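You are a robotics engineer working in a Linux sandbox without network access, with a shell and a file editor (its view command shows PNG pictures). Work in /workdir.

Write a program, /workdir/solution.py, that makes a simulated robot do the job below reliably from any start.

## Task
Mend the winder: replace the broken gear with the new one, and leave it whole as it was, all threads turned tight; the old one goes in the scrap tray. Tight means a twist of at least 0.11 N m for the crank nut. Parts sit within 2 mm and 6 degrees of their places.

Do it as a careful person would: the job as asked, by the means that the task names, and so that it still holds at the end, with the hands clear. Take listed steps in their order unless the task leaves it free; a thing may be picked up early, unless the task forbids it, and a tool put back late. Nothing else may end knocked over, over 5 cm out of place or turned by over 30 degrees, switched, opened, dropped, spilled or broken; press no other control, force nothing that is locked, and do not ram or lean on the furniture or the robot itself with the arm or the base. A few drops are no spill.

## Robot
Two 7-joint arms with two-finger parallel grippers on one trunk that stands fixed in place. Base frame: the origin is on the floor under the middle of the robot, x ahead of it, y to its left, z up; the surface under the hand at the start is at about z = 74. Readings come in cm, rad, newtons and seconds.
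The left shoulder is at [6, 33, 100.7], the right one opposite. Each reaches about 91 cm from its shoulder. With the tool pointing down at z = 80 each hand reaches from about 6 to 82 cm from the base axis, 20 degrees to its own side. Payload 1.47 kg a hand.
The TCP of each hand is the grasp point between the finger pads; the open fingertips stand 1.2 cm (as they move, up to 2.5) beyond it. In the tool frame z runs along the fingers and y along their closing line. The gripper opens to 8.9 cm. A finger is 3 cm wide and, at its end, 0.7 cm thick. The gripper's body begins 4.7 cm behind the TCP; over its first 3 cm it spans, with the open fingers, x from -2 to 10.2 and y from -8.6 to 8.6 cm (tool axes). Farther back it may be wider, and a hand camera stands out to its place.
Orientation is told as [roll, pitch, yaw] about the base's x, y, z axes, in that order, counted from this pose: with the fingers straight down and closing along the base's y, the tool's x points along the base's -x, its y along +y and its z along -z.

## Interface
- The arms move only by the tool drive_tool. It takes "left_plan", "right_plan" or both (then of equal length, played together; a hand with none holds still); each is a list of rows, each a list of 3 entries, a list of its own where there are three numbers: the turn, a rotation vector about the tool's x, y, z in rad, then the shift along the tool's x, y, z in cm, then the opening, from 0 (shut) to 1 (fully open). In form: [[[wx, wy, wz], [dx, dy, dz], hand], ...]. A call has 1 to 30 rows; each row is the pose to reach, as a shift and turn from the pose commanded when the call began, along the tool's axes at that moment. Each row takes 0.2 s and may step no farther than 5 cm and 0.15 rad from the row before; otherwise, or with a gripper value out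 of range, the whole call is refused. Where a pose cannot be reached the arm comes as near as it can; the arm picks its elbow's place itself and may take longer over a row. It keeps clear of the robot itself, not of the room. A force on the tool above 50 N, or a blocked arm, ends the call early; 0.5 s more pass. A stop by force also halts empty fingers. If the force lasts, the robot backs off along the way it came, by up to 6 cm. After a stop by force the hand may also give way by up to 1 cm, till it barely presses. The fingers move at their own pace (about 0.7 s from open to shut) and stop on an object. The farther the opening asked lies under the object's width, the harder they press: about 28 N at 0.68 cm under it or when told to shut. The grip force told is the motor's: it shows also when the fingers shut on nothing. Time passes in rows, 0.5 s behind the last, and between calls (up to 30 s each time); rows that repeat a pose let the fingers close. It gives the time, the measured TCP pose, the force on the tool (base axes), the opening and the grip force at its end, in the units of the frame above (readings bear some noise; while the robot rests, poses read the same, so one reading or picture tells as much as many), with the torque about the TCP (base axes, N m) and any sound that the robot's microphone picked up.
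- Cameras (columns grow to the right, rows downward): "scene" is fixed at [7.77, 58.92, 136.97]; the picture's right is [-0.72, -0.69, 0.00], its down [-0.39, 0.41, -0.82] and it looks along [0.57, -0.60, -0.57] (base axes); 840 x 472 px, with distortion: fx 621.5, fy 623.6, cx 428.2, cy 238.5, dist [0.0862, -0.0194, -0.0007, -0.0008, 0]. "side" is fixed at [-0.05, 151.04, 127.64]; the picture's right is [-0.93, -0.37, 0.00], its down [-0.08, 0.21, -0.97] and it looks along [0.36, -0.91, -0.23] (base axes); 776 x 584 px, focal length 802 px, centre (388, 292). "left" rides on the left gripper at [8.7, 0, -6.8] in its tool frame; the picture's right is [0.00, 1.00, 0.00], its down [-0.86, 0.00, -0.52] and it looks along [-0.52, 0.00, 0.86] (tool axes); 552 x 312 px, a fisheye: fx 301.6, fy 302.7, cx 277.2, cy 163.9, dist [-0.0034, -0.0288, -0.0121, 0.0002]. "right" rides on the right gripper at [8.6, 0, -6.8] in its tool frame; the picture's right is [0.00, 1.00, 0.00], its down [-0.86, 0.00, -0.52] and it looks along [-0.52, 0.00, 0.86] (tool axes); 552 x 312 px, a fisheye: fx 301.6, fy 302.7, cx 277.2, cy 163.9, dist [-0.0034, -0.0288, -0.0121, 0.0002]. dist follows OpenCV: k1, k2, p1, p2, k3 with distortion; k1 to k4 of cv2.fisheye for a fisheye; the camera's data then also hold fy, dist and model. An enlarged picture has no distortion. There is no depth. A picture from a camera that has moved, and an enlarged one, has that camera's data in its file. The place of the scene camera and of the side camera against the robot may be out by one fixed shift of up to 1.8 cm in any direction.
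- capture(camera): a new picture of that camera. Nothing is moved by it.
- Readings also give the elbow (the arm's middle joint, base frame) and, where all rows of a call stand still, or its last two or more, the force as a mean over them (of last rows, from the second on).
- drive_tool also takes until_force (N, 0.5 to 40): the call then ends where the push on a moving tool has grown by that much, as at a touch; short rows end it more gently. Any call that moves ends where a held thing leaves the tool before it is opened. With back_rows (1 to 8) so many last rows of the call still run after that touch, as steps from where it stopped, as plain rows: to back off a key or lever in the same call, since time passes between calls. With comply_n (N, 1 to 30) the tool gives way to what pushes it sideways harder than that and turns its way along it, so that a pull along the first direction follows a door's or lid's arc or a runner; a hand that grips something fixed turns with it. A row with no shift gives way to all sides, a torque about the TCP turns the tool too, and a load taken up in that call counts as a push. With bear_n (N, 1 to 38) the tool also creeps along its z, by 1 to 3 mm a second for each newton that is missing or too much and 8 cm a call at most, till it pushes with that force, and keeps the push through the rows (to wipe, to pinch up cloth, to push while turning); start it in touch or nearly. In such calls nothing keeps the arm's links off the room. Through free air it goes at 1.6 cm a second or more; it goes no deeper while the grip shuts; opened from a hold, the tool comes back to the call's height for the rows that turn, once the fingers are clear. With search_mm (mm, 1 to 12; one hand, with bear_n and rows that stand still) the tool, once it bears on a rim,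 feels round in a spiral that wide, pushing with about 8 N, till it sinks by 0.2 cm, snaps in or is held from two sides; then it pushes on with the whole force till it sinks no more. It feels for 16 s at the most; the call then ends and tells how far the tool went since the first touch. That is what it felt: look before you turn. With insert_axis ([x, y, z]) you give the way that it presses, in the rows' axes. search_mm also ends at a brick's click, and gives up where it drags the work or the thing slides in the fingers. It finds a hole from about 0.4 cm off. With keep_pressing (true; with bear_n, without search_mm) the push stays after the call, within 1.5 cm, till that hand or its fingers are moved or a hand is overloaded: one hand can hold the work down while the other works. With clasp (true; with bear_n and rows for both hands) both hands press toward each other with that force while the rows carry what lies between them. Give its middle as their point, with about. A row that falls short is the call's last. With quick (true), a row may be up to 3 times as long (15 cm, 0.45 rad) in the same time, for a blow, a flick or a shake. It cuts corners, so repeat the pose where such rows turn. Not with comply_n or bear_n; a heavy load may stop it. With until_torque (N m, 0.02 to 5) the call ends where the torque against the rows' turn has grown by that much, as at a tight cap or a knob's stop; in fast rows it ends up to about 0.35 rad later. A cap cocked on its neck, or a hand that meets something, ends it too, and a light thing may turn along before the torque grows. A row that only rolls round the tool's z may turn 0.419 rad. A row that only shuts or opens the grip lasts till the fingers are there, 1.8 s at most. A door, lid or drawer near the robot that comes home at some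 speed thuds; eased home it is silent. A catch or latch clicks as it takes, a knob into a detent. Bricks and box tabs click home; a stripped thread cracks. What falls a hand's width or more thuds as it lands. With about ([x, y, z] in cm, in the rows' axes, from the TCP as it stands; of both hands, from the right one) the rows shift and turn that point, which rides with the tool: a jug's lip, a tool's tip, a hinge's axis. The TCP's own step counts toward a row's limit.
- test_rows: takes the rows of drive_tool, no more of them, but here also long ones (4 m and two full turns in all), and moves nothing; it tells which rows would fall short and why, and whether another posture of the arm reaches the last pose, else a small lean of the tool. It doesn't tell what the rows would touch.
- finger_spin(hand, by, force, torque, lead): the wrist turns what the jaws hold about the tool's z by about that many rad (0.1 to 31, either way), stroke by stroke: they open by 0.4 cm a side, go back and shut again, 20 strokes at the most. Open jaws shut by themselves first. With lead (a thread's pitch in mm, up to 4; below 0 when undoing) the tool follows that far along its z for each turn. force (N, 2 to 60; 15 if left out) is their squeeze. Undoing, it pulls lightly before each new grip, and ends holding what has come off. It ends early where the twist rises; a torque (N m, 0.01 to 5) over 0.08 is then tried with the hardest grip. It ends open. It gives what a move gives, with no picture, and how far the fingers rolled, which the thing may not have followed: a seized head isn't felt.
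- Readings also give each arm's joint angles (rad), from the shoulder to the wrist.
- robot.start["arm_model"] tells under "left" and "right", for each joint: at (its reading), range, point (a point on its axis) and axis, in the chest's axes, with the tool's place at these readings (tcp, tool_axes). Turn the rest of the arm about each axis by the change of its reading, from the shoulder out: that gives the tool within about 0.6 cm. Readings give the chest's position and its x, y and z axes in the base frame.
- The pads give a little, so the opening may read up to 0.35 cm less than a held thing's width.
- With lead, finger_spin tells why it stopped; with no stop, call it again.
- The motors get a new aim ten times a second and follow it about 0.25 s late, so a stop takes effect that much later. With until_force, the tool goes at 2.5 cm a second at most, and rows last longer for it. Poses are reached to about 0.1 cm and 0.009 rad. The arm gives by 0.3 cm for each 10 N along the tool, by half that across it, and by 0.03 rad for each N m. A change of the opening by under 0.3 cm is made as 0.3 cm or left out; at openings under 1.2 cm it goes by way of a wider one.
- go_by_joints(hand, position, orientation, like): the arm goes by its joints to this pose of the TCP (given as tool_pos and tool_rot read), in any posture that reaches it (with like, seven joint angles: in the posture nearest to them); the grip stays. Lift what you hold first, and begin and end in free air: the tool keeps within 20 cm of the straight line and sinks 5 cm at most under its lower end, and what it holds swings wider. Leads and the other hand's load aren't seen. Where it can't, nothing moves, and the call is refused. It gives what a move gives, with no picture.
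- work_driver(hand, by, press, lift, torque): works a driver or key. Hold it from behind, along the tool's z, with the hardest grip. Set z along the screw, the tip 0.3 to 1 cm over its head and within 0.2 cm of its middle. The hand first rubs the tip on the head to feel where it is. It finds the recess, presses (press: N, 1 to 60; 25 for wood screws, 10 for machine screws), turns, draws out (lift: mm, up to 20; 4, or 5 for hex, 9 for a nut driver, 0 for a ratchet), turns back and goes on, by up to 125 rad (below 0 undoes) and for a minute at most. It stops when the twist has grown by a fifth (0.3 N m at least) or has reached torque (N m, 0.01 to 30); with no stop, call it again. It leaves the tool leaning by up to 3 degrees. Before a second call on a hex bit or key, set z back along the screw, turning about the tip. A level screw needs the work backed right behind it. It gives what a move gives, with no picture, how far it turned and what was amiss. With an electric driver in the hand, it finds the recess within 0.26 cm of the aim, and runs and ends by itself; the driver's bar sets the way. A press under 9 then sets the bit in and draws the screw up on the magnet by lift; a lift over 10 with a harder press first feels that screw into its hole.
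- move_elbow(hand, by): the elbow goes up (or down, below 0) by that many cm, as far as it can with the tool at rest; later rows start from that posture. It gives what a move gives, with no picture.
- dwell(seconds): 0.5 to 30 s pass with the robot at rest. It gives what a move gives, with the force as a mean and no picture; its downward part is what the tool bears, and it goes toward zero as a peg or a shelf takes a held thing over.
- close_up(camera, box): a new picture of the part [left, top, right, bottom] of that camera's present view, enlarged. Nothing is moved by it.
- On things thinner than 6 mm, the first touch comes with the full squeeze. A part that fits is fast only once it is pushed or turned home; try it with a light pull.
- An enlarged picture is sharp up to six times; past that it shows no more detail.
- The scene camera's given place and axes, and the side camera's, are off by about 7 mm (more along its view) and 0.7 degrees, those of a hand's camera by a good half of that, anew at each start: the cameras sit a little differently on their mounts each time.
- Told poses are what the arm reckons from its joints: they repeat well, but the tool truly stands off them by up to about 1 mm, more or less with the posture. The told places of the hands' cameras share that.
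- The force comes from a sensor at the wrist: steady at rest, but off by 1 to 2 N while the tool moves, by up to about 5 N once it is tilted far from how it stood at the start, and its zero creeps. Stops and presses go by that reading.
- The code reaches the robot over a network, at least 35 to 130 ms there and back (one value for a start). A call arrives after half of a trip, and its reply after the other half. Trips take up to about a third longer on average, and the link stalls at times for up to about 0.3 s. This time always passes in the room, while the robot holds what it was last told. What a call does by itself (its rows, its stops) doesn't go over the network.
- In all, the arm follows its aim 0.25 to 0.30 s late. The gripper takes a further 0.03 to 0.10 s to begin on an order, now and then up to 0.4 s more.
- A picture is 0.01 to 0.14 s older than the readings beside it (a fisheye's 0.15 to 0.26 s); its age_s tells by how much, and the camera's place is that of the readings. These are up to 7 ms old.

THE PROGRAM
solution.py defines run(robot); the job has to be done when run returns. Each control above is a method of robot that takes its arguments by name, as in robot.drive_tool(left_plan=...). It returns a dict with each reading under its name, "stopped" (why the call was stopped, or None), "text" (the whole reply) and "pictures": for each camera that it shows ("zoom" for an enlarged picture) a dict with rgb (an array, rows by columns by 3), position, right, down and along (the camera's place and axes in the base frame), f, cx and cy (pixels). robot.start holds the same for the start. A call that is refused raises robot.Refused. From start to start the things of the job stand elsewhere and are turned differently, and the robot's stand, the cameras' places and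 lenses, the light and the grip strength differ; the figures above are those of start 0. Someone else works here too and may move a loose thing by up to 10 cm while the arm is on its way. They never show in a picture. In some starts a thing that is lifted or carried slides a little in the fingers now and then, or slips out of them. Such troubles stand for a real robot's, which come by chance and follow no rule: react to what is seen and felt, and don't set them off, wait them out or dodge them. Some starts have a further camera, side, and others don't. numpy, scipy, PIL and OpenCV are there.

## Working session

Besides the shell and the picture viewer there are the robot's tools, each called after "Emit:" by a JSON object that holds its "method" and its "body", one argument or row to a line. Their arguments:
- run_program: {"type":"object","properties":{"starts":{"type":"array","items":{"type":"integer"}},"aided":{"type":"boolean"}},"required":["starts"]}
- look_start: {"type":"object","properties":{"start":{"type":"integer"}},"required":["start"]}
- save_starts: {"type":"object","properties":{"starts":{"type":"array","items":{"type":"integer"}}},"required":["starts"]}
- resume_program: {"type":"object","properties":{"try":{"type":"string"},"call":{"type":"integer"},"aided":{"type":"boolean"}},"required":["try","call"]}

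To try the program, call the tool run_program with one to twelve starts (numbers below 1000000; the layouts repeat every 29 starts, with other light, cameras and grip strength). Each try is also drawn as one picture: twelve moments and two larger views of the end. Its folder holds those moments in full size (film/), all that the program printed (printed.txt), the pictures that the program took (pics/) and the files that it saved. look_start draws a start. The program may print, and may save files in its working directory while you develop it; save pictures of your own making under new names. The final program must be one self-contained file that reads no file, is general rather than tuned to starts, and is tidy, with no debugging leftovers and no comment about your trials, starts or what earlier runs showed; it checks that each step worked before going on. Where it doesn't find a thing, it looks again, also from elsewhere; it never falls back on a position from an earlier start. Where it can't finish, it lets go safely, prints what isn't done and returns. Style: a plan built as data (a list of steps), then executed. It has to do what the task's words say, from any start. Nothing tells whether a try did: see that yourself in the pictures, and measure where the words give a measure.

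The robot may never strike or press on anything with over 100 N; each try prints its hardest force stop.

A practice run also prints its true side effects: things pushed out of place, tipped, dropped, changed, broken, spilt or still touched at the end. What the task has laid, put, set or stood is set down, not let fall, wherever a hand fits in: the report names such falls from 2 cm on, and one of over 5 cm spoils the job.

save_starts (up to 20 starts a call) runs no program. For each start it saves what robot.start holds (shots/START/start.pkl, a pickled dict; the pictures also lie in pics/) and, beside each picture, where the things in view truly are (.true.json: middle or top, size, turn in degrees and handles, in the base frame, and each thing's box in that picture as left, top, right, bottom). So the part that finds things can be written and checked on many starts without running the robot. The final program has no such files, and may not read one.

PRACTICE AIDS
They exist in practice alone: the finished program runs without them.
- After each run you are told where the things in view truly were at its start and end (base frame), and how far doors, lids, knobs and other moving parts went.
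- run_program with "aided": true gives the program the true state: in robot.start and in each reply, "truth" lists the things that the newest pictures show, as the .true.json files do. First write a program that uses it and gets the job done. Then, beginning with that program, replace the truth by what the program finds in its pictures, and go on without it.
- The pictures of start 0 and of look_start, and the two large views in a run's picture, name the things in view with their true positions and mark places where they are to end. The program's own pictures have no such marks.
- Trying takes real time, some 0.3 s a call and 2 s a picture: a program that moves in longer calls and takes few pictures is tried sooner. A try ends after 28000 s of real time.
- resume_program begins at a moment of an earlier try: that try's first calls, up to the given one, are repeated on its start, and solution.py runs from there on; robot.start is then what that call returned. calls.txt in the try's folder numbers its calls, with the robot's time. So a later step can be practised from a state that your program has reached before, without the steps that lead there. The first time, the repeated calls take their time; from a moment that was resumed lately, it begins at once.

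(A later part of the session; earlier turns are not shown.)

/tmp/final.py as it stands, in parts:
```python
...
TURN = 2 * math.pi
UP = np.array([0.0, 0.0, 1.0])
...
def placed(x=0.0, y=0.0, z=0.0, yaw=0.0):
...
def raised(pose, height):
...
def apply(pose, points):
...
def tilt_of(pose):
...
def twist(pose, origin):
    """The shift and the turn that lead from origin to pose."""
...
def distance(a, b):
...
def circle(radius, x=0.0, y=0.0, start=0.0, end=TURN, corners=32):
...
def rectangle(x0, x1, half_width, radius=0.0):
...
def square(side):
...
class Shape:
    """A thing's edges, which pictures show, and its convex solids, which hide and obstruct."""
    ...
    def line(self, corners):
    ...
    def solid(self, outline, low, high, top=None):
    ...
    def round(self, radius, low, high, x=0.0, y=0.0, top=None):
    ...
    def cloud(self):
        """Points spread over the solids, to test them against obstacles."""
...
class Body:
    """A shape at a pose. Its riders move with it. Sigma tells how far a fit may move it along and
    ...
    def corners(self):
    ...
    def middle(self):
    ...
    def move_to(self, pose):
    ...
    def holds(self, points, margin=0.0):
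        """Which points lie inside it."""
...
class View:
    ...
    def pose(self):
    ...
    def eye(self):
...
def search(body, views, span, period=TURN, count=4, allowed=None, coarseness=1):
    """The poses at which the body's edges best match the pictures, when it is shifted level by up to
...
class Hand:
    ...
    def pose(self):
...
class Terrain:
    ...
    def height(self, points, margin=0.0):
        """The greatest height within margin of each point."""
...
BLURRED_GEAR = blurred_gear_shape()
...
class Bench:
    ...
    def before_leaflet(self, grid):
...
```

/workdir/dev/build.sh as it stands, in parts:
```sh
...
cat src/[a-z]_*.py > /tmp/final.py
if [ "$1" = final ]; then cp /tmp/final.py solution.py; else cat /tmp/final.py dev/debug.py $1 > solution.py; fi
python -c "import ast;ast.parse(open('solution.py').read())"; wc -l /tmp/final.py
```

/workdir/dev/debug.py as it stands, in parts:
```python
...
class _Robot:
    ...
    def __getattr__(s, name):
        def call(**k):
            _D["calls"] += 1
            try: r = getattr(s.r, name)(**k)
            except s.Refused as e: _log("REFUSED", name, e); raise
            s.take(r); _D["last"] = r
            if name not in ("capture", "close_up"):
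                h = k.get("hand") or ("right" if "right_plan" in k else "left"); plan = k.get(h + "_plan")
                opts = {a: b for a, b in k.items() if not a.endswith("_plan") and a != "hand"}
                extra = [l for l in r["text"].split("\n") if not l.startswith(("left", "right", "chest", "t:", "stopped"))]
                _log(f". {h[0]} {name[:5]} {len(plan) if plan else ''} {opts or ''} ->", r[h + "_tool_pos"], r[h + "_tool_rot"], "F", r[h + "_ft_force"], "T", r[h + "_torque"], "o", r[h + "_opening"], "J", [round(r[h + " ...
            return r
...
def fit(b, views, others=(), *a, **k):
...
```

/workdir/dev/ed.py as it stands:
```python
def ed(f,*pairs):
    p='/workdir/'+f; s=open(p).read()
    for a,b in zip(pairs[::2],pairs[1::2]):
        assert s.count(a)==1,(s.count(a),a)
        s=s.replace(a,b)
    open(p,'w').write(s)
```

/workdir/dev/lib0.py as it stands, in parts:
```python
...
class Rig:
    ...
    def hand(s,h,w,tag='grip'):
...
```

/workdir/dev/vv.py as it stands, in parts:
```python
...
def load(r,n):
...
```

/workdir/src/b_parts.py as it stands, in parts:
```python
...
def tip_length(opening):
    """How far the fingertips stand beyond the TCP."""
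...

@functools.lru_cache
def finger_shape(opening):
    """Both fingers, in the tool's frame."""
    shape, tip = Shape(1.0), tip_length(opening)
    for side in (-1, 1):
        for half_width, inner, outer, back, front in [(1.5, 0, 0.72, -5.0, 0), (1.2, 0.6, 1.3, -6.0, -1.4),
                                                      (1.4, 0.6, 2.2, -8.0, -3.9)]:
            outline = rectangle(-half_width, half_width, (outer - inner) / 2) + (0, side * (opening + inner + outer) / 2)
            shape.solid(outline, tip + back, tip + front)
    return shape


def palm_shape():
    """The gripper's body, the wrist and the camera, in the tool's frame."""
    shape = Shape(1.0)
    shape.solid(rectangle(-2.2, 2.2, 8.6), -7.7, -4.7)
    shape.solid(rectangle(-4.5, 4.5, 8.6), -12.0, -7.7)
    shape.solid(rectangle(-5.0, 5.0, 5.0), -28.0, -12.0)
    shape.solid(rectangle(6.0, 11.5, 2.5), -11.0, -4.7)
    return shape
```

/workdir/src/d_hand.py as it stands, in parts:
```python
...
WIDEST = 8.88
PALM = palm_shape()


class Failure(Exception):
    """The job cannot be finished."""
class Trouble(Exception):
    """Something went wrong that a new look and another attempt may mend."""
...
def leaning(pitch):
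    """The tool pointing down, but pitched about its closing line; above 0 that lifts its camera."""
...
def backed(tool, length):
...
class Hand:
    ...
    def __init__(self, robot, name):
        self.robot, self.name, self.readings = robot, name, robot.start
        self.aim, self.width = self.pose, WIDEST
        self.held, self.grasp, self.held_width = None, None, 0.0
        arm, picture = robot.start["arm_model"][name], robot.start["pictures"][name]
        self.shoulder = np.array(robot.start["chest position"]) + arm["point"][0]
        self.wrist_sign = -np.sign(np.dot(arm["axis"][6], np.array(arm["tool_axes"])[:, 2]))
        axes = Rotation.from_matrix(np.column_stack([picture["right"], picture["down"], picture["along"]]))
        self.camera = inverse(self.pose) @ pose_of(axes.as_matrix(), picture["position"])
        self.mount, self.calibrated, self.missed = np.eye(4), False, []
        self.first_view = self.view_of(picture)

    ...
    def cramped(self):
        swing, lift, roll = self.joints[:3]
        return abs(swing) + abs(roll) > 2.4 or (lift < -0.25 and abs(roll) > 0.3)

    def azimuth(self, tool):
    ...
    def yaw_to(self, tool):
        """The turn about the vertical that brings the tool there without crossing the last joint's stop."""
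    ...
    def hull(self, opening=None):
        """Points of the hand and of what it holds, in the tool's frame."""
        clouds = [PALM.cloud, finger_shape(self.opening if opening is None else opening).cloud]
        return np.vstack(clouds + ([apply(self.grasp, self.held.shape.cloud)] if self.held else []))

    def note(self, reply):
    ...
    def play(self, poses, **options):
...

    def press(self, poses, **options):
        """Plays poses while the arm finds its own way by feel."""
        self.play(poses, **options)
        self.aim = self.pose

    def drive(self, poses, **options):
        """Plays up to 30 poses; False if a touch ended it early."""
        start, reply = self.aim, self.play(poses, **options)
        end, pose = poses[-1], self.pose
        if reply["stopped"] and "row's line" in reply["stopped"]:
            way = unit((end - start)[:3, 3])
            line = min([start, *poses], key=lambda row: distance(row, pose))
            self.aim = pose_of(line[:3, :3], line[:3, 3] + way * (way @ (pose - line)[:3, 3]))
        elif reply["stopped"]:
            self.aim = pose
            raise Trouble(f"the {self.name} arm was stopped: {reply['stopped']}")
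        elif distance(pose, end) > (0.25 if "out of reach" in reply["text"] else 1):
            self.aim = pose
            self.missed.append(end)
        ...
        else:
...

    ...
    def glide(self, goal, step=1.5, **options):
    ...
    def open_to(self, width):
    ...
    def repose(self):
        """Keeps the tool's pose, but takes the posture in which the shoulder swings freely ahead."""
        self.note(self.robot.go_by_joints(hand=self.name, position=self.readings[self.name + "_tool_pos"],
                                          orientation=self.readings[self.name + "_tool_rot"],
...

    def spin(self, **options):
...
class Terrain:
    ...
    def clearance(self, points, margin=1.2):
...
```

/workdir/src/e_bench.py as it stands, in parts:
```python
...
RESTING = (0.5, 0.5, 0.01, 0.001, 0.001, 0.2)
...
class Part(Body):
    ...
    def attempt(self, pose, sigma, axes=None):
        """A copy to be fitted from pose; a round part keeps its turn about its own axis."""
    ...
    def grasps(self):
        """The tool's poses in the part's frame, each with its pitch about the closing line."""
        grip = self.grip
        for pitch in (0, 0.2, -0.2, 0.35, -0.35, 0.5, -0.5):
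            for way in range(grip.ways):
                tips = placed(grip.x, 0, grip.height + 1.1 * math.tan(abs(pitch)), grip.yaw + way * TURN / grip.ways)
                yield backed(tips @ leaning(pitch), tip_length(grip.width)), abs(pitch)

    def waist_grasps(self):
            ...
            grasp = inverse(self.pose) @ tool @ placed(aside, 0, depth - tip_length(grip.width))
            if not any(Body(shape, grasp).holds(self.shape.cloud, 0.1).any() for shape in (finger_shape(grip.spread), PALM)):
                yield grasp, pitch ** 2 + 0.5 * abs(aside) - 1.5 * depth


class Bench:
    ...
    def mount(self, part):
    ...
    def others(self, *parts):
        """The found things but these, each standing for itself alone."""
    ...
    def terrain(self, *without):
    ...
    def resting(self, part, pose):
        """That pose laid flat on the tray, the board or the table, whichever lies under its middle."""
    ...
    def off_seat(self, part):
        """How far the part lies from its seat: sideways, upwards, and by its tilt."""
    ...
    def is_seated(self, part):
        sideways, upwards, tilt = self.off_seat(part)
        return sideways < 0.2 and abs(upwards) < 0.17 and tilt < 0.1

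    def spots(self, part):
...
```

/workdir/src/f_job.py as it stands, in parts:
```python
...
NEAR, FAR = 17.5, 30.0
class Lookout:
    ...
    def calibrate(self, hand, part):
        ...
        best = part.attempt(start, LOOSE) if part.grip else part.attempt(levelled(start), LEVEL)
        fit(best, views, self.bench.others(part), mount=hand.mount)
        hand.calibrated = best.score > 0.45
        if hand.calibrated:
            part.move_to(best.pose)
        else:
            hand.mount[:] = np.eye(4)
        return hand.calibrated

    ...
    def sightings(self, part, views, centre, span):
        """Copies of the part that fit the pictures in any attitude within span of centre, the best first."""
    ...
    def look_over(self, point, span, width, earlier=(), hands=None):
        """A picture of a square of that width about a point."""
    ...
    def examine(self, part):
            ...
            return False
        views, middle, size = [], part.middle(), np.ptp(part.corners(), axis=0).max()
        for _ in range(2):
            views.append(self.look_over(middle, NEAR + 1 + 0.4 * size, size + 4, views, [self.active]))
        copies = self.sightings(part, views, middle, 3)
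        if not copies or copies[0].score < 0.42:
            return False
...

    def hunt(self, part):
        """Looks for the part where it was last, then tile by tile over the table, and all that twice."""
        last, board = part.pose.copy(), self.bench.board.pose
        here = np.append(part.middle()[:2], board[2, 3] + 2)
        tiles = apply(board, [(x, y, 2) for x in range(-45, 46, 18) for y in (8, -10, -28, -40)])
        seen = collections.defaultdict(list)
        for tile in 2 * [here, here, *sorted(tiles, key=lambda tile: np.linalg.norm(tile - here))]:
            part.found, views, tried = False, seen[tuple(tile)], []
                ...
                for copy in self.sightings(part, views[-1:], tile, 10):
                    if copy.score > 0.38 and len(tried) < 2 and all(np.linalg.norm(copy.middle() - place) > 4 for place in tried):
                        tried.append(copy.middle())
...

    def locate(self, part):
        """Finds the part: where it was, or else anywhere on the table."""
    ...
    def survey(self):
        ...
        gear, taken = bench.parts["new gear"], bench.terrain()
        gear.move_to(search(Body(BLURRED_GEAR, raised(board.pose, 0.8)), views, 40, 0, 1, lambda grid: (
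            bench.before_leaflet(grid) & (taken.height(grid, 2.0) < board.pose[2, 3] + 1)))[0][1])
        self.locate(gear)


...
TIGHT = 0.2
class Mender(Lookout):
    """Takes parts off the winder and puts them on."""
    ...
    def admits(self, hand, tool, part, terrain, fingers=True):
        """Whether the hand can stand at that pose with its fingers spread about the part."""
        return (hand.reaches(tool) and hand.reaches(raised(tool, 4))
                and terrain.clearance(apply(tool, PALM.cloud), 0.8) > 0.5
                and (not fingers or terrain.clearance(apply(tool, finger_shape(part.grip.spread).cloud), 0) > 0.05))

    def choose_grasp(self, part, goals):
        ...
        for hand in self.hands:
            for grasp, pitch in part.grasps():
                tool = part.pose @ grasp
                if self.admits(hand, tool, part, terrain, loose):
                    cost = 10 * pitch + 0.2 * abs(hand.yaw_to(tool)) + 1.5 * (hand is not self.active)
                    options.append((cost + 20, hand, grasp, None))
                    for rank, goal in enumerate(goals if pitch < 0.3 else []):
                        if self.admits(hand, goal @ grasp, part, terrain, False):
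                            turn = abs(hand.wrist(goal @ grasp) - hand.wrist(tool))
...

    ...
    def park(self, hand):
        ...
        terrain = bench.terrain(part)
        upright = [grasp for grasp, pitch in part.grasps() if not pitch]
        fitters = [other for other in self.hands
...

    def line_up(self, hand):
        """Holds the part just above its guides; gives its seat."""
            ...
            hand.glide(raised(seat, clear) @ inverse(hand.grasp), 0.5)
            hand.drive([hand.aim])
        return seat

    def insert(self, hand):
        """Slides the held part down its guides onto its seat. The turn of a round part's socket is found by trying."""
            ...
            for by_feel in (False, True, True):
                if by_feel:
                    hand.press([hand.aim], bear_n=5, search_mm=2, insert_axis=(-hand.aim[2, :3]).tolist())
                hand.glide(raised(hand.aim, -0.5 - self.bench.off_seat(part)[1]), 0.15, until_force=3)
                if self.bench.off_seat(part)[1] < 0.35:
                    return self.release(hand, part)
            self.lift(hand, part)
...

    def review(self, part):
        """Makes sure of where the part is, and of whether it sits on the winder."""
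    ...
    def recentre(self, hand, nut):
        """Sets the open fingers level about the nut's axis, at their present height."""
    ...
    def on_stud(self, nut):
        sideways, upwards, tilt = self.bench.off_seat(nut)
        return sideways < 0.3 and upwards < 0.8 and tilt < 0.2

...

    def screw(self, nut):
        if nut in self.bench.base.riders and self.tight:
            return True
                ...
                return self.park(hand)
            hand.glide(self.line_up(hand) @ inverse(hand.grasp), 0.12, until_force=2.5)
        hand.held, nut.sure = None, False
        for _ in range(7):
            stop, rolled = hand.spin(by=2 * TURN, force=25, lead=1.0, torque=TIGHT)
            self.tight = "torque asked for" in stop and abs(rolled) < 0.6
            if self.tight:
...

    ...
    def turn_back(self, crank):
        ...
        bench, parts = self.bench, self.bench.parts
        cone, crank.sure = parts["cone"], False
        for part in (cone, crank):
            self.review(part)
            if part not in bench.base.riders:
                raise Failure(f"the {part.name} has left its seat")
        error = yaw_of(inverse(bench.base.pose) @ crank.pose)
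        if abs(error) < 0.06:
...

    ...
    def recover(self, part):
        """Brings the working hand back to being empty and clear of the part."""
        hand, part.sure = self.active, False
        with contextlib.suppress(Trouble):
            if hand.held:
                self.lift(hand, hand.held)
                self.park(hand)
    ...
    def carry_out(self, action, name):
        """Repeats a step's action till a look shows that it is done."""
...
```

```bash
cd /workdir; cp -r src bak/src_026; cat > /tmp/e1.py <<'EOF'
exec(open('/workdir/dev/ed.py').read())
ed('src/b_parts.py',
'''def palm_shape():
    """The gripper's body, the wrist and the camera, in the tool's frame."""
    shape = Shape(1.0)
    shape.solid(rectangle(-2.2, 2.2, 8.6), -7.7, -4.7)
    shape.solid(rectangle(-4.5, 4.5, 8.6), -12.0, -7.7)
    shape.solid(rectangle(-5.0, 5.0, 5.0), -28.0, -12.0)
    shape.solid(rectangle(6.0, 11.5, 2.5), -11.0, -4.7)
    return shape''',
'''@functools.lru_cache
def palm_shape(opening):
    """The fingers' links, the gripper's body, the camera and the wrist, in the tool's frame."""
    shape, outer = Shape(1.0), min(opening / 2 + 5, 8.6)
    for side in (-1, 1):
        link, knuckle = rectangle(-0.8, 0.8, 1.5) + (0, side * (outer - 1.5)), square(1.6) + (0, side * (opening / 2 + 1.5))
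        shape.solid(link, -4.7, -2.5, knuckle)
        shape.solid(link, -9.0, -4.7)
    shape.solid(rectangle(-3.8, 3.8, 5.2), -14.0, -4.7, rectangle(-2.2, 2.2, 5.2))
    shape.solid(rectangle(-5.8, -2.8, 1.9), -12.5, -6.8)
    shape.solid(rectangle(6.6, 11.0, 1.8), -11.0, -4.7)
    shape.solid(circle(5.6, corners=12), -28.0, -14.0)
    return shape''')
ed('src/d_hand.py',
'''PALM = palm_shape()
''', '',
'''        clouds = [PALM.cloud, finger_shape(self.opening if opening is None else opening).cloud]
''',
'''        opening = round(self.opening, 1) if opening is None else opening
        clouds = [palm_shape(opening).cloud, finger_shape(opening).cloud]
''',
'''        self.mount, self.calibrated, self.missed = np.eye(4), False, []
''',
'''        self.mount, self.calibrated = np.eye(4), False
        self.missed, self.stalled = [], False
''',
'''        return abs(swing) + abs(roll) > 2.4 or (lift < -0.25 and abs(roll) > 0.3)
''',
'''        return self.stalled or abs(swing) + abs(roll) > 2.4 or (lift < -0.25 and abs(roll) > 0.3)
''',
'''            self.aim = pose
            self.missed.append(end)
''',
'''            self.aim, self.stalled = pose, True
            self.missed.append(end)
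''',
'''        self.note(self.robot.go_by_joints(hand=self.name, position''',
'''        self.stalled = False
        self.note(self.robot.go_by_joints(hand=self.name, position''')
ed('src/e_bench.py',
'''        """The tool's poses in the part's frame, each with its pitch about the closing line."""
        grip = self.grip
        for pitch in (0, 0.2, -0.2, 0.35, -0.35, 0.5, -0.5):
            for way in range(grip.ways):
                tips = placed(grip.x, 0, grip.height + 1.1 * math.tan(abs(pitch)), grip.yaw + way * TURN / grip.ways)
                yield backed(tips @ leaning(pitch), tip_length(grip.width)), abs(pitch)
''',
'''        """The tool's poses in the part's frame, each with how awkward it is by its pitch and offset."""
        grip = self.grip
        for pitch, aside, way in itertools.product((0, 0.2, -0.2, 0.35, -0.35, 0.5, -0.5), (0, 0.8, -0.8), range(grip.ways)):
            tips = placed(grip.x, 0, grip.height + 1.1 * math.tan(abs(pitch)), grip.yaw + way * TURN / grip.ways)
            yield backed(tips @ placed(aside) @ leaning(pitch), tip_length(grip.width)), abs(pitch) + 0.5 * abs(aside)
''',
'''            if not any(Body(shape, grasp).holds(self.shape.cloud, 0.1).any() for shape in (finger_shape(grip.spread), PALM)):
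''',
'''            if not any(Body(shape(grip.spread), grasp).holds(self.shape.cloud, 0.1).any() for shape in (finger_shape, palm_shape)):
''',
'''        sideways, upwards, tilt = self.off_seat(part)
        return sideways < 0.2 and abs(upwards) < 0.17 and tilt < 0.1
''',
'''        heights = apply(inverse(self.base.pose @ part.seat) @ part.pose, part.shape.cloud)[:, 2] - part.shape.cloud[:, 2]
        return self.off_seat(part)[0] < 0.4 and np.abs(heights).max() < 0.55
''')
ed('src/f_job.py',
'''        fit(best, views, self.bench.others(part), mount=hand.mount)
        hand.calibrated''',
'''        fit(best, views, self.bench.others(part), mount=hand.mount)
        rest = self.bench.resting(part, best.pose)
        if distance(rest, best.pose) < 0.45 and tilt_of(best.pose) < 0.04:
            hand.mount[:3, 3] += twist(rest, best.pose)[:3] @ views[0].told[:3, :3]
            best = fit(part.attempt(rest, RESTING), views, self.bench.others(part), mount=hand.mount)
        hand.calibrated''',
'''        views, middle, size = [], part.middle(), np.ptp(part.corners(), axis=0).max()
        for _ in range(2):
            views.append(self.look_over(middle, NEAR + 1 + 0.4 * size, size + 4, views, [self.active]))
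        copies = self.sightings(part, views, middle, 3)
''',
'''        views, middle, size = [], part.middle(), min(np.ptp(part.corners(), axis=0).max(), 10)
        for _ in range(2):
            views.append(self.look_over(middle, NEAR + 1 + 0.6 * size, 4 + 1.5 * size, views, [self.active]))
        copies = self.sightings(part, views, middle, 2 + 0.4 * size)
''',
'''                and terrain.clearance(apply(tool, PALM.cloud), 0.8) > 0.5
                and (not fingers or terrain.clearance(apply(tool, finger_shape(part.grip.spread).cloud), 0) > 0.05))
''',
'''                and terrain.clearance(apply(tool, palm_shape(part.grip.spread).cloud), 0.8) > 0.5
                and (not fingers or terrain.clearance(apply(tool, finger_shape(part.grip.spread).cloud), 0) > -0.05))
''',
'''            for grasp, pitch in part.grasps():
                tool = part.pose @ grasp
                if self.admits(hand, tool, part, terrain, loose):
                    cost = 10 * pitch + 0.2 * abs(hand.yaw_to(tool)) + 1.5 * (hand is not self.active)
                    options.append((cost + 20, hand, grasp, None))
                    for rank, goal in enumerate(goals if pitch < 0.3 else []):
''',
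'''            for grasp, awkward in part.grasps():
                tool = part.pose @ grasp
                if self.admits(hand, tool, part, terrain, loose):
                    cost = 10 * awkward + 0.2 * abs(hand.yaw_to(tool)) + 1.5 * (hand is not self.active)
                    options.append((cost + 20, hand, grasp, None))
                    for rank, goal in enumerate(goals if awkward < 0.3 else []):
''',
'''for grasp, pitch in part.grasps() if not pitch]''', '''for grasp, awkward in part.grasps() if not awkward]''',
'''            hand.drive([hand.aim])
        return seat
''',
'''            hand.drive([hand.aim])
        hand.glide(raised(seat, clear - 0.5) @ inverse(hand.grasp), 0.2, until_force=3)
        return seat
''',
'''                if by_feel:
                    hand.press([hand.aim], bear_n=5, search_mm=2, insert_axis=(-hand.aim[2, :3]).tolist())
''',
'''                if by_feel:
                    hand.feel_in()
''',
'''[1] < 0.35:
                    return self.release''', '''[1] < 0.45:
                    return self.release''',
'''            hand.glide(self.line_up(hand) @ inverse(hand.grasp), 0.12, until_force=2.5)
        hand.held, nut.sure = None, False
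        for _ in range(7):
            stop, rolled = hand.spin(by=2 * TURN, force=25, lead=1.0, torque=TIGHT)
''',
'''            self.start_thread(hand, nut)
        nut.sure = False
        for _ in range(7):
            stop, rolled = hand.spin(by=2 * TURN, force=25, lead=1.0, torque=TIGHT)
            if hand.opening < nut.grip.width - 0.5:
                nut.found = False
                raise Trouble("the nut is gone from between the fingers")
''',
'''    def screw(self, nut):
''',
'''    def start_thread(self, hand, nut):
        """Sets the held nut on the stud's tip, with the tool's axis along the stud."""
        hand.glide(self.line_up(hand) @ inverse(hand.grasp), 0.12, until_force=2.5)
        if not self.on_stud(nut):
            hand.feel_in()
        hand.held = None
        if math.hypot(*hand.grasp[:2, 3]) > 0.2 or hand.grasp[2, 2] > -0.997:
            hand.open_to(nut.grip.spread)
            self.recentre(hand, nut)

    def screw(self, nut):
''',
'''upwards < 0.8 and tilt < 0.2''', '''upwards < 0.85 and tilt < 0.2''',
'''        cone, crank.sure = parts["cone"], False
        for part in (cone, crank):
            self.review(part)
            if part not in bench.base.riders:
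                raise Failure(f"the {part.name} has left its seat")
''',
'''        cone, crank.sure = parts["cone"], False
        self.carry_out(Mender.put_on, "cone")
        self.review(crank)
''',
'''        hand, part.sure = self.active, False
''',
'''        hand, part.sure = self.active, False
        if part.toppled and not hand.held:
            part.found = False
''')
ed('src/d_hand.py',
'''    def press(self, poses, **options):
        """Plays poses while the arm finds its own way by feel."""
        self.play(poses, **options)
        self.aim = self.pose
''',
'''    def feel_in(self):
        """Bears down lightly and feels round till what it holds sinks onto its guide."""
        self.play([self.aim], bear_n=5, search_mm=2, insert_axis=(-self.aim[2, :3]).tolist())
        self.aim = self.pose
''')
ed('dev/debug.py', 'for i in (0, 1, 2, 6)]', 'for i in range(7)]')
EOF
python /tmp/e1.py; grep -n "PALM\|\.press(" -r src dev/p1.py dev/p2.py; dev/build.sh; cat dev/p2.py; cat dev/p1.py
```

```text
dev/p2.py:27:        out.append(f'NONE at {p.middle()} axis {p.pose[:3,2]} n{len(G)} reach {[sum(h.reaches(t) for t in G) for h in m.hands]} palm {sum(terr.clearance(apply(t,PALM.cloud),.8)>.5 for t in G)} fing {sum(terr.clearance(apply(t,finger_shape(p.grip.spread).cloud),0)>.05 for t in G)} adm {[sum(m.admits(h,t,p,terr) for t in G) for h in m.hands]}')
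1731 /tmp/final.py
exec(compile(open('/workdir/dev/p1.py').read().split("\nif __name__")[0],'p1','exec'))
rng=np.random.default_rng(1)
def one(k):
    rng=np.random.default_rng(k); st=k%27; name,tilt=[('cone',1.85),('nut',math.pi),('nut',math.pi/2),('crank',1.6)][k%4]
    m=world(st); b=m.bench; p=b.parts[name]; b.unmount(p); t0=time.time(); out=[f'{st} {name}']
    if name!='cone':
        c=b.parts['cone']; b.unmount(c); c.move_to(next(b.spots(c)))
    terr=b.terrain(p)
    while True:
        pose=placed(*(b.base.middle()[:2]+rng.uniform(-16,16,2)),0,rng.uniform(0,TURN))@pose_of(rotation([tilt,0,0]))
        if name=='crank': pose=pose@placed(yaw=-0.12)
        pts=apply(pose,p.shape.cloud); h=terr.height(pts,0.3)
        if h.max()<74.9 and h.max()-h.min()<0.1: p.move_to(raised(pose,h.max()-pts[:,2].min())); break
    out.append(f'gap {min(r for r in np.arange(0,12,.4) if r>11 or terr.height(pts,r).max()>75):.1f}')
    def take(hand,part,grasp): hand.held,hand.grasp=part,inverse(grasp); hand.aim=part.pose@grasp; m.active=hand; out.append(f'{hand.name[0]} pick {math.degrees(math.asin(hand.aim[2,0])):.0f}')
    def lay(hand,goal):
        tool=goal@inverse(hand.grasp); f=apply(goal,p.shape.cloud)[:,2].min(); g=74.8 if b.on_board(goal[:3,3]) else 74
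        out.append(f'lay {math.degrees(math.asin(tool[2,0])):.0f} t{math.degrees(tilt_of(goal)):.0f} drop{f-g:.1f} d{distance(goal,p.pose):.0f};')
        t=tilt_of(goal); ax=unit(np.cross(goal[:3,2],UP)); new=pose_of(rotation(ax*(t-(0 if t<.5 else 1.85 if name=='cone' else math.pi/2)))@goal[:3,:3],goal[:3,3])
        p.move_to(raised(new,g-apply(new,p.shape.cloud)[:,2].min())); hand.held=None
    m.take,m.lay=take,lay
    try:
        for _ in range(4):
            if p.toppled: m.stand_up(p); p.found=True
    except Trouble as e:
        G=[p.pose@g for g,_ in p.waist_grasps()]; terr=b.terrain(p)
        out.append(f'NONE at {p.middle()} axis {p.pose[:3,2]} n{len(G)} reach {[sum(h.reaches(t) for t in G) for h in m.hands]} palm {sum(terr.clearance(apply(t,PALM.cloud),.8)>.5 for t in G)} fing {sum(terr.clearance(apply(t,finger_shape(p.grip.spread).cloud),0)>.05 for t in G)} adm {[sum(m.admits(h,t,p,terr) for t in G) for h in m.hands]}')
    return ' '.join(out)+(' FAIL' if p.toppled else '')+f' {time.time()-t0:.0f}s'
import multiprocessing as mp; cv2.setNumThreads(1)
with mp.Pool(2) as P:
    for o in P.imap(one,range(int(sys.argv[1]),int(sys.argv[2]))):
        if len(sys.argv)<4 or 'FAIL' in o: print(o,flush=True)
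exec(open('/workdir/dev/vv.py').read().split("if __name__")[0])
import types
def world(st):
    s=pickle.load(open(f'/workdir/shots/{st}/start.pkl','rb')); m=Mender(types.SimpleNamespace(start=s)); b=m.bench
    T={}
    for f in glob.glob(f'/workdir/shots/{st}/pics/*.true.json'):
        j=json.load(open(f))
        for t in (j if isinstance(j,list) else j.get('things') or j.get('truth')):
            if 'centre' in t: T[t['name']]=t
    P=lambda n,z:placed(*T[n]['centre'][:2],z,math.radians(T[n]['yaw']))
    b.board.pose=P('winder parts board',74); 
    if b.board.pose[0,1]<0: b.board.pose=b.board.pose@placed(yaw=math.pi)
    b.base.move_to(P('winder base',74.8)@placed(4.9)); b.tray.move_to(P('scrap tray',74.8)); b.parts['new gear'].move_to(P('new gear',74.8))
    for p in b.parts.values(): p.found=True
    m.active=m.hands[0]
    return m
if __name__=='__main__' and sys.argv[0].endswith('p1.py'):
  for st in range(29):
    m=world(st); b=m.bench; out=f'{st:2} '; t0=time.time()
    def lay(hand,goal,*l):
        global out
        p=hand.held; d=np.linalg.norm((p.trial(goal).middle()-p.middle())[:2]); p.move_to(goal); hand.held=None; out+=f'{p.name} {hand.name[0]}{"B" if goal[2,3]>74.5 else "T"}{d:.0f} '
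    m.lay=lay
    try:
        for n in ('cone','nut','crank','guard'):
            p=b.parts[n]; h,g,_=m.choose_grasp(p,[]); h.aim=p.pose@g; m.active=h; h.held=p; h.grasp=inverse(g); b.unmount(p); m.park(h)
        p=b.parts['broken gear']; h,g,goal=m.choose_grasp(p,[placed(*b.tray.pose[:3,3]+.4*UP,yaw_of(p.pose)+k*TURN/8) for k in range(8)]); b.unmount(p); out+=f'| scrap {h.name[0]}{"" if goal is not None else " RELAY"} |'; m.active=h; p.move_to(raised(b.tray.pose,.4))
        for n in ('new gear','guard','crank','nut','cone'):
            p=b.parts[n]; S=b.seats(p); h,g,goal=m.choose_grasp(p,S); m.active=h
            out+=f' {n[:5]} {h.name[0]}{np.degrees(tilt_of(g@DOWN)):.0f}'+(' RELAY' if goal is None else '' if goal is S[0] else '*')
            p.move_to(S[0] if goal is None else goal); b.mount(p)
    except Trouble as e: out+=str(e)
    print(out,f'{time.time()-t0:.0f}s')
```

```bash
cd /workdir; python - <<'EOF'
import json,glob,collections
D=collections.defaultdict(list)
for st in range(29):
    T={}
    for f in glob.glob(f'/workdir/shots/{st}/pics/*.true.json'):
        j=json.load(open(f))
        for t in (j if isinstance(j,list) else j.get('things') or j.get('truth')):
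            if 'centre' in t: T[t['name']]=t
    for n,t in T.items(): D[n].append((t['centre'],t.get('size'),t.get('tilt')))
import numpy as np
for n,v in D.items():
    c=np.array([x[0] for x in v]); print(n,len(v),c.min(0),c.max(0),v[0][1],max(x[2] or 0 for x in v))
EOF
sed -i 's/PALM.cloud/palm_shape(p.grip.spread).cloud/; s/,0)>.05/,0)>-.05/' dev/p2.py; time python dev/p2.py 0 80 f
```

```text
winder base 29 [54.4  1.  80.1] [72.1 29.9 80.1] [20.6, 10.8, 10.6] 0
new gear 29 [ 61.8 -32.3  76.2] [79.5 -4.4 76.4] [8.4, 8.4, 3.3] 10
gear guard 29 [54.6 -0.1 78.8] [71.9 28.8 78.8] [17.2, 9.6, 1.8] 0
winder crank 29 [53.3 -5.5 80.7] [71.5 23.3 80.7] [6.2, 2.8, 4.2] 4
winding cone 29 [53.2  5.5 83.3] [72.8 34.4 83.3] [7.2, 7.2, 9.5] 0
crank nut 29 [53.8 -3.8 80.9] [71.3 25.1 80.9] [2.2, 2.2, 1.4] 0
broken gear 29 [53.8 -3.8 78.3] [71.3 25.1 78.3] [8.4, 8.4, 3.3] 0
scrap tray 29 [ 47.9 -25.5  75.8] [66.2  8.3 75.8] [11.6, 11.2, 2.0] 0
winder parts board 28 [57.6 -4.9 74.4] [69.1 18.7 74.4] [66.0, 24.0, 0.8] 0
lavender soap 8 [57. 55. 75.] [67. 70. 75.] [5.0, 3.2, 2.0] 0
cedar ring 3 [58.  63.  74.8] [58.  73.  74.8] [3.8, 3.6, 1.7] 0
spindle pinion 7 [54.8  8.2 78.3] [60.6 26.2 78.3] [3.4, 3.4, 3.3] 0
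winder leaflet 1 [85.8 14.4 87.3] [85.8 14.4 87.3] [42.0, 19.3, 26.5] 0
folded jumper 1 [41.  81.3 75.8] [41.  81.3 75.8] [18.4, 18.3, 2.6] 0
11 crank gap 0.8 NONE at [66.11 28.36 76.21] axis [-0.08  1.   -0.03] n74 reach [74, 0] palm 65 fing 0 adm [0, 0] FAIL 2s
15 crank gap 1.2 l pick -6 lay -6 t92 drop0.8 d8; NONE at [72.   22.18 75.39] axis [-0.63  0.78 -0.  ] n81 reach [69, 0] palm 39 fing 0 adm [0, 0] FAIL 3s
7 nut gap 2.0 NONE at [74.05 18.91 75.08] axis [-0.13  0.99  0.  ] n162 reach [81, 0] palm 0 fing 4 adm [0, 0] FAIL 1s
14 nut gap 1.6 NONE at [73.82 30.95 74.7 ] axis [-0. -0. -1.] n648 reach [364, 0] palm 32 fing 46 adm [0, 0] FAIL 2s
0 nut gap 0.8 NONE at [51.57 17.77 75.88] axis [ 0.48 -0.88  0.  ] n162 reach [153, 99] palm 35 fing 5 adm [0, 0] FAIL 2s
12 nut gap 1.2 NONE at [74.18 14.04 75.08] axis [ 0.44 -0.9   0.  ] n162 reach [81, 0] palm 0 fing 0 adm [0, 0] FAIL 1s
16 nut gap 2.4 NONE at [51.8  38.89 75.88] axis [ 0.89 -0.46  0.  ] n162 reach [126, 0] palm 5 fing 48 adm [0, 0] FAIL 1s
real	1m20.115s
user	2m36.087s
sys	0m0.570s
```

```bash
cd /workdir; cat > /tmp/e2.py <<'EOF'
exec(open('/workdir/dev/ed.py').read())
ed('src/f_job.py',
'''    def hunt(self, part):
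        """Looks for the part where it was last, then tile by tile over the table, and all that twice."""
''',
'''    def hunt(self, part, hints=()):
        """Looks for the part where it was last, at the hints, then tile by tile over the table, and all that twice."""
''',
'''for x in range(-45, 46, 18) for y in (8, -10, -28, -40)])''', '''for x in range(-36, 37, 18) for y in (8, -10, -28, -40)])''',
'''2 * [here, here, *sorted(''', '''2 * [here, here, *hints, *sorted(''',
'''        gear.move_to(search(Body(BLURRED_GEAR, raised(board.pose, 0.8)), views, 40, 0, 1, lambda grid: (
            bench.before_leaflet(grid) & (taken.height(grid, 2.0) < board.pose[2, 3] + 1)))[0][1])
        self.locate(gear)
''',
'''        guesses = search(Body(BLURRED_GEAR, raised(board.pose, 0.8)), views, 40, 0, 4, lambda grid: (
            bench.before_leaflet(grid) & (taken.height(grid, 2.0) < board.pose[2, 3] + 1)))
        gear.move_to(guesses[0][1])
        self.hunt(gear, [pose[:3, 3] + UP for _, pose in guesses[1:]])
        gear.sure = True
''',
'''                    if copy.score > 0.38 and len(tried)''', '''                    if copy.score > 0.38 and copy.evidence > 25 and len(tried)''')
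EOF
python /tmp/e2.py; grep -h "^\[.*sight " runs/026_start*/log.txt | sed -E 's/^\[[^]]*\] *//' | cut -c1-150 | awk 'NR%4==0' | head -50
```

```text
sight new gear v[10] [52.93 18.68 75.75] 4s 0.15 [61.23 14.24 79.88] y-7.3 t50.2 | err [-11.06  37.92   4.73] dyaw 13.7 tilt 8 next 0.14/t45 0.15/t48 
sight new gear v[14, 15] [58.38 65.53 78.42] 3s nothing
sight new gear v[19] [34.34 54.38 75.75] 3s 0.09 [33.40 60.93 77.88] y6.7 t33.0 | err [-38.71  84.95   3.06] dyaw 27.7 tilt 8 next 0.07/t52 0.09/t21 0
sight new gear v[27] [71.22  0.97 75.75] 3s 0.22 [65.51 11.02 81.80] y-106.2 t49.6 | err [-7.68 36.31  6.66] dyaw 4.8 tilt 8 next 0.16/t40 0.07/t45 0.
sight new gear v[31] [ 53.52 -17.32  75.75] 3s 0.27 [57.90 -20.34 78.12] y3.0 t48.5 | err [-14.1    3.33   3.01] dyaw 24.0 tilt 8 next 0.20/t49 0.19/t
sight new gear v[35] [ 53.82 -35.32  75.75] 2s 0.14 [52.93 -35.61 77.85] y-38.0 t51.8 | err [-19.88 -11.71   2.67] dyaw -17.0 tilt 8 next 0.11/t48 0.1
sight new gear v[44] [ 23.82 -35.81  75.75] 2s 0.32 [18.23 -45.01 77.81] y10.3 t46.7 | err [-53.75 -21.3    2.74] dyaw 31.3 tilt 8 next 0.18/t7 0.16/t
sight new gear v[48] [52.93 18.68 75.75] 3s 0.25 [55.90 22.41 80.15] y68.3 t51.2 | err [-14.87  46.97   4.97] dyaw -0.7 tilt 8 next 0.22/t52 0.17/t50 
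sight new gear v[52] [70.93 18.97 75.75] 4s 0.21 [61.35 11.86 81.05] y176.0 t46.9 | err [-10.31  37.91   5.97] dyaw 17.0 tilt 8 next 0.15/t55 0.10/t35
sight new gear v[56] [22.64 36.18 75.75] 2s 0.10 [15.03 42.59 77.88] y-178.6 t51.3 | err [-57.01  68.77   2.7 ] dyaw 22.4 tilt 8 next 0.18/t7 0.08/t47
sight new gear v[60] [22.35 54.18 75.75] 2s 0.17 [12.50 50.90 78.30] y131.4 t50.2 | err [-58.53  76.6    3.14] dyaw -27.6 tilt 8 next 0.08/t18 0.08/t6
sight new gear v[64] [ 71.52 -17.02  75.75] 3s 0.53 [71.93 -24.67 74.49] y1.2 t8.2 | err [-0.07 -0.01 -0.09] dyaw 22.2 tilt 8 next 0.41/t36 0.34/t6 0.
sight nut v[75] [53.56 24.16 75.75] 3s 0.84 [55.04 24.91 74.60] y0.0 t2.5 | err [ 0.06 -0.06 -0.2 ] dyaw 32.0 tilt 0 next 0.85/t26 0.86/t26 0.75/t36 0
sight guard v[104] [58.12 20.66 75.75] 15s 0.93 [61.14 16.72 77.59] y-102.6 t0.1 | err [-0.03  0.02 -0.31] dyaw 0.4 tilt 0 next 0.58/t4 0.58/t4 0.40/t
sight new gear v[117, 118] [51.18 -5.25 76.56] 9s 0.70 [51.33 -5.28 75.50] y-37.0 t21.3 | err [ 0.03 -0.05 -0.07] dyaw -10.0 tilt 21 next 
sight new gear v[9, 10] [ 65.33 -18.78  76.5 ] 6s 0.59 [65.28 -18.78 74.81] y2.7 t0.2 | err [-0.02  0.12  0.05] dyaw 33.7 tilt 0 next 
sight new gear v[37, 38] [ 64.88 -15.59  76.66] 5s 0.68 [64.74 -15.63 74.84] y86.7 t0.1 | err [ 0.05 -0.03  0.08] dyaw 22.7 tilt 0 next 
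sight nut v[57, 58] [73.39 23.54 75.9 ] 7s 0.68 [74.02 22.87 75.28] y-153.6 t179.5 | err [ 0.03  0.06 -0.12] dyaw -42.6 tilt 180 next 0.70/t1 0.70/t1 
sight cone v[12, 13] [41.34 10.96 78.71] 5s 0.67 [41.41 10.98 74.09] y0.0 t0.5 | err [-0.01 -0.09  0.14] dyaw 32.0 tilt 0 next 0.30/t28 0.24/t47
sight broken gear v[29, 30] [55.23 -2.05 77.41] 9s 0.60 [55.43 -1.73 76.10] y-20.7 t16.9 | err [ 0.01 -0.05  0.06] dyaw -0.7 tilt 17 next 
sight guard v[49] [60.12  8.24 76.09] 15s 0.93 [58.22 4.74 77.95] y-118.4 t0.6 | err [ 0.03 -0.12  0.01] dyaw 0.6 tilt 0 next 0.71/t43 0.68/t43 0.66/t
sight new gear v[7] [ 80.03 -29.28  76.11] 4s 0.66 [79.18 -29.06 75.31] y1.9 t0.3 | err [-0.32  0.35  0.55] dyaw 10.9 tilt 0 next 0.54/t27 0.31/t6 0.2
sight cone v[19] [54.04 10.65 76.11] 4s 0.72 [57.62 8.27 78.80] y-119.1 t111.5 | err [-0.06  0.06 -0.04] dyaw 3.9 tilt 112 next 0.43/t85 0.42/t96 0.39
sight nut v[28] [64.57 -2.78 76.11] 2s 0.69 [66.46 -2.09 78.75] y58.8 t86.1 | err [ 0.35 -0.15 -0.5 ] dyaw 3.8 tilt 90 next 0.67/t87 0.66/t87 0.68/t82
sight guard v[39] [63.44 20.58 76.11] 15s 0.82 [61.51 15.65 76.47] y-150.2 t19.4 | err [-0.04 -0.    0.08] dyaw -0.2 tilt 19 next 0.47/t25 0.38/t40 0.
sight nut v[15] [52.87 23.23 76.23] 2s 0.73 [56.33 21.74 75.86] y109.4 t6.1 | err [0.4  0.3  1.05] dyaw 11.4 tilt 0 next 0.75/t10 0.54/t177 0.69/t27 0
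sight cone v[16] [52.53  8.16 76.18] 5s 0.43 [47.07 11.09 76.58] y71.5 t44.9 | err [ 5.47 -1.33  3.24] dyaw -4.5 tilt 106 next 0.44/t50 0.47/t76 0.38/
sight nut v[15] [55.73 26.62 75.92] 2s 0.74 [59.18 25.03 80.67] y-0.0 t2.1 | err [-0.04 -0.05 -0.13] dyaw 7.0 tilt 0 next 0.54/t169 0.53/t174 0.61/t23
sight guard v[44] [59.78 28.61 75.92] 16s 0.79 [62.55 20.50 77.80] y-105.1 t29.8 | err [-0.11  0.02 -0.14] dyaw -1.1 tilt 30 next 0.73/t42 0.68/t42 0.
sight new gear v[7] [ 77.49 -22.17  75.99] 3s 0.66 [77.39 -22.87 74.72] y2.9 t0.3 | err [-0.11  0.03 -0.04] dyaw -11.1 tilt 0 next 0.31/t8 0.31/t5 0.2
sight nut v[20, 21] [70.95 10.56 81.49] 3s 0.83 [70.93 10.49 80.67] y-0.0 t0.2 | err [-0.07 -0.01 -0.13] dyaw -27.0 tilt 0 next 0.35/t31
sight new gear v[38, 39] [54.54 -3.66 76.1 ] 9s 0.73 [54.61 -3.71 74.62] y-63.0 t7.8 | err [-0.01  0.01  0.05] dyaw 11.0 tilt 8 next 
sight crank v[54, 55] [67.    0.91 76.64] 36s 0.49 [65.99 3.65 76.09] y-37.1 t93.6 | err [-0.06 -0.04 -0.12] dyaw -5.1 tilt 92 next 0.47/t89 0.37/t26 
sight cone v[73, 74] [50.98 21.57 78.67] 4s 0.76 [51.02 21.55 73.93] y0.0 t0.2 | err [-0.07 -0.05 -0.02] dyaw -14.0 tilt 0 next 
sight cone v[13, 14] [58.61 17.73 77.91] 7s 0.25 [58.25 18.63 78.80] y-99.9 t59.5 | err [8.33 0.13 4.11] dyaw 13.1 tilt 112 next 
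sight cone v[24, 25] [44.61 18.2  77.62] 4s 0.52 [40.82 16.79 77.93] y119.3 t101.0 | err [0.2  0.06 0.02] dyaw 12.3 tilt 100 next 0.31/t110
sight guard v[39, 40] [59.77 16.12 80.82] 25s 0.77 [59.75 12.43 81.45] y-90.0 t24.7 | err [0.04 0.02 0.2 ] dyaw 2.0 tilt 25 next 0.33/t21 0.26/t26 0.2
sight broken gear v[48] [65.47 -2.24 76.13] 4s 0.58 [55.58 4.04 76.84] y-1.3 t26.6 | err [-0.01 -0.09  0.1 ] dyaw 13.7 tilt 27 next 0.22/t28 0.20/t6 0
sight new gear v[8] [ 63.68 -15.31  76.05] 4s 0.57 [64.34 -15.44 75.22] y3.8 t0.1 | err [0.14 0.17 0.46] dyaw 22.8 tilt 0 next 0.26/t17 0.21/t42 0.20/
sight guard v[22] [60.55 30.59 76.05] 14s 0.73 [64.10 27.74 74.86] y-12.0 t0.8 | err [-0.    0.04  0.06] dyaw 0.0 tilt 0 next 0.45/t19 0.43/t5 0.21/t3
sight new gear v[38] [58.66  6.72 76.05] 4s 0.69 [58.67 6.84 76.74] y23.8 t0.2 | err [-0.03  0.14  0.08] dyaw -0.2 tilt 0 next 0.26/t9 0.22/t23 0.21/t
```

```bash
cd /workdir; grep -n "nut" runs/026_start12/log.txt | grep -v "\. [lr] " | sed -E 's/^[0-9]+:\[ *([0-9]+) +[0-9]+\] */\1 /' | cut -c1-190 | tail -42 | head -34
```

```text
341 = nut [57.11 9.79 77.97] y0.0 t1.1 seat [ 5.07 -2.27  0.02] | err [ 0.   -0.12 -0.33] dyaw -22.0 tilt 180
341 recover nut
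342 review nut
342 locate nut
342 inspect nut
344 fit nut v[83] (False,) score 0.67 n233 free [57.15 9.75 78.00] y0.0 t1.4 | err [ 0.03 -0.14 -0.3 ] dyaw -22.0 tilt 180 0.1s
346 fit nut v[83, 84] (True,) score 0.67 n344 free [57.12 9.75 77.95] y0.0 t0.8 | err [ 0.01 -0.15 -0.35] dyaw -22.0 tilt 180 0.6s
346 = nut [57.12 9.75 77.95] y0.0 t0.8 seat [ 5.03 -2.29  0.01] | err [ 0.01 -0.15 -0.35] dyaw -22.0 tilt 180
346 = nut [57.12 9.75 77.95] y0.0 t0.8 seat [ 5.03 -2.29  0.01] | err [ 0.01 -0.15 -0.35] dyaw -22.0 tilt 180
346 recover nut
347 review nut
347 locate nut
347 inspect nut
349 fit nut v[85] (False,) score 0.73 n230 free [57.10 9.80 77.96] y0.0 t1.3 | err [-0.   -0.12 -0.34] dyaw -22.0 tilt 180 0.1s
351 fit nut v[85, 86] (True,) score 0.69 n412 free [57.10 9.80 77.97] y0.0 t1.0 | err [-0.   -0.11 -0.33] dyaw -22.0 tilt 180 0.6s
351 = nut [57.10 9.80 77.97] y0.0 t1.0 seat [ 5.08 -2.27  0.02] | err [-0.   -0.11 -0.33] dyaw -22.0 tilt 180
351 = nut [57.10 9.80 77.97] y0.0 t1.0 seat [ 5.08 -2.27  0.02] | err [-0.   -0.11 -0.33] dyaw -22.0 tilt 180
351 recover nut
352 review nut
352 locate nut
352 inspect nut
354 fit nut v[87] (False,) score 0.65 n233 free [57.13 9.79 77.93] y0.0 t2.1 | err [ 0.01 -0.1  -0.37] dyaw -22.0 tilt 180 0.1s
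356 fit nut v[87, 88] (True,) score 0.59 n344 free [57.10 9.78 77.96] y0.0 t1.2 | err [-0.01 -0.13 -0.34] dyaw -22.0 tilt 180 0.5s
356 = nut [57.10 9.78 77.96] y0.0 t1.2 seat [ 5.06 -2.29  0.02] | err [-0.01 -0.13 -0.34] dyaw -22.0 tilt 180
356 = nut [57.10 9.78 77.96] y0.0 t1.2 seat [ 5.06 -2.29  0.02] | err [-0.01 -0.13 -0.34] dyaw -22.0 tilt 180
356 recover nut
357 review nut
357 locate nut
357 inspect nut
359 fit nut v[89] (False,) score 0.73 n234 free [57.09 9.78 77.98] y0.0 t1.2 | err [-0.02 -0.14 -0.32] dyaw -22.0 tilt 180 0.1s
361 fit nut v[89, 90] (True,) score 0.69 n418 free [57.09 9.79 77.97] y0.0 t1.1 | err [-0.02 -0.13 -0.33] dyaw -22.0 tilt 180 0.6s
361 = nut [57.09 9.79 77.97] y0.0 t1.1 seat [ 5.07 -2.28  0.02] | err [-0.02 -0.13 -0.33] dyaw -22.0 tilt 180
361 = nut [57.09 9.79 77.97] y0.0 t1.1 seat [ 5.07 -2.28  0.02] | err [-0.02 -0.13 -0.33] dyaw -22.0 tilt 180
361 recover nut
```

```bash
cd /workdir; grep -n "FORCED\|TROUBLE\|sight nut\|stand_up" runs/026_start12/log.txt | sed -E 's/^[0-9]+:\[ *([0-9]+) +[0-9]+\] */\1 /' | cut -c1-210 | head -20; cat dev/vv.py | head -40
```

```text
29 FORCED DROP cone 13
29 TROUBLE the cone slipped out of the left hand
70 FORCED DROP crank 3
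70 TROUBLE the crank slipped out of the left hand
121 FORCED DROP broken gear 4
121 TROUBLE the broken gear slipped out of the left hand
169 FORCED DROP new gear 10
169 TROUBLE the new gear slipped out of the right hand
209 FORCED DROP guard 15
209 TROUBLE the guard slipped out of the left hand
226 TROUBLE the fingers met something above the crank
314 sight nut v[71] [58.12  4.82 76.09] 2s 0.63 [57.21 9.61 78.36] y-153.2 t20.9 | err [-0.01 -0.08  0.01] dyaw 4.8 tilt 180 next 0.57/t173 0.56/t173
318 sight nut v[72, 73] [57.07  9.87 79.07] 7s 0.65 [57.11 9.82 77.98] y-0.0 t1.7 | err [-0.   -0.1  -0.32] dyaw -22.0 tilt 180 next 0.43/t48 0.40/t152 0.42/t34 0.40/t153 0.
import pickle,os,sys,glob,json,time
exec(compile(''.join(open(f).read() for f in sorted(glob.glob('/workdir/src/[a-z]_*.py'))),'src','exec'))
np.set_printoptions(precision=2,suppress=True,linewidth=180)
_v=open('/workdir/dev/vis.py').read(); exec(_v[_v.index('def overlay'):_v.index('def winder')])
def rundir(r):
    a=str(r).split('.'); return glob.glob(f'/workdir/runs/{int(a[0]):03d}_'+(f'start{a[1]}' if len(a)>1 else '*'))[0]
def load(r,n):
    d=pickle.load(open(f'{rundir(r)}/v{n:03d}.pkl','rb')); p=dict(d['pic']); p['rgb']=cv2.imdecode(p['rgb'],1)
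    v=View(p,d['told'],d['mount'],Body(finger_shape(d['opening']),d['tool'])); v.d=d; v.name=f'{r}/{n}'; v.truth=d['truth']
    b=Bench(); b.board.pose=d['board']; b.base.riders=[]
    for k,(pose,found,on) in d['parts'].items():
        q=b.parts[k]; q.pose=pose; q.found=found
        if on: b.base.riders.append(q)
    v.bench=b
    return v
def raw(v):
    im=v.rgb[...,::-1].copy(); cv2.putText(im,v.name,(4,16),0,.6,(0,255,255),1); return im
if __name__=='__main__' and sys.argv[0].endswith('vv.py'):
    r=sys.argv[1]; ims=[]
    for a in sys.argv[4:]:
        if a[0]=='o':
            for f in sorted(glob.glob(f'{rundir(r)}/o{int(a[1:]):03d}_*.jpg')):
                im=cv2.imread(f); cv2.putText(im,os.path.basename(f),(4,16),0,.6,(0,255,255),1); ims.append(im)
        else: ims.append(raw(load(r,int(a))))
    sheet(ims,int(sys.argv[2]),int(sys.argv[3]))
```

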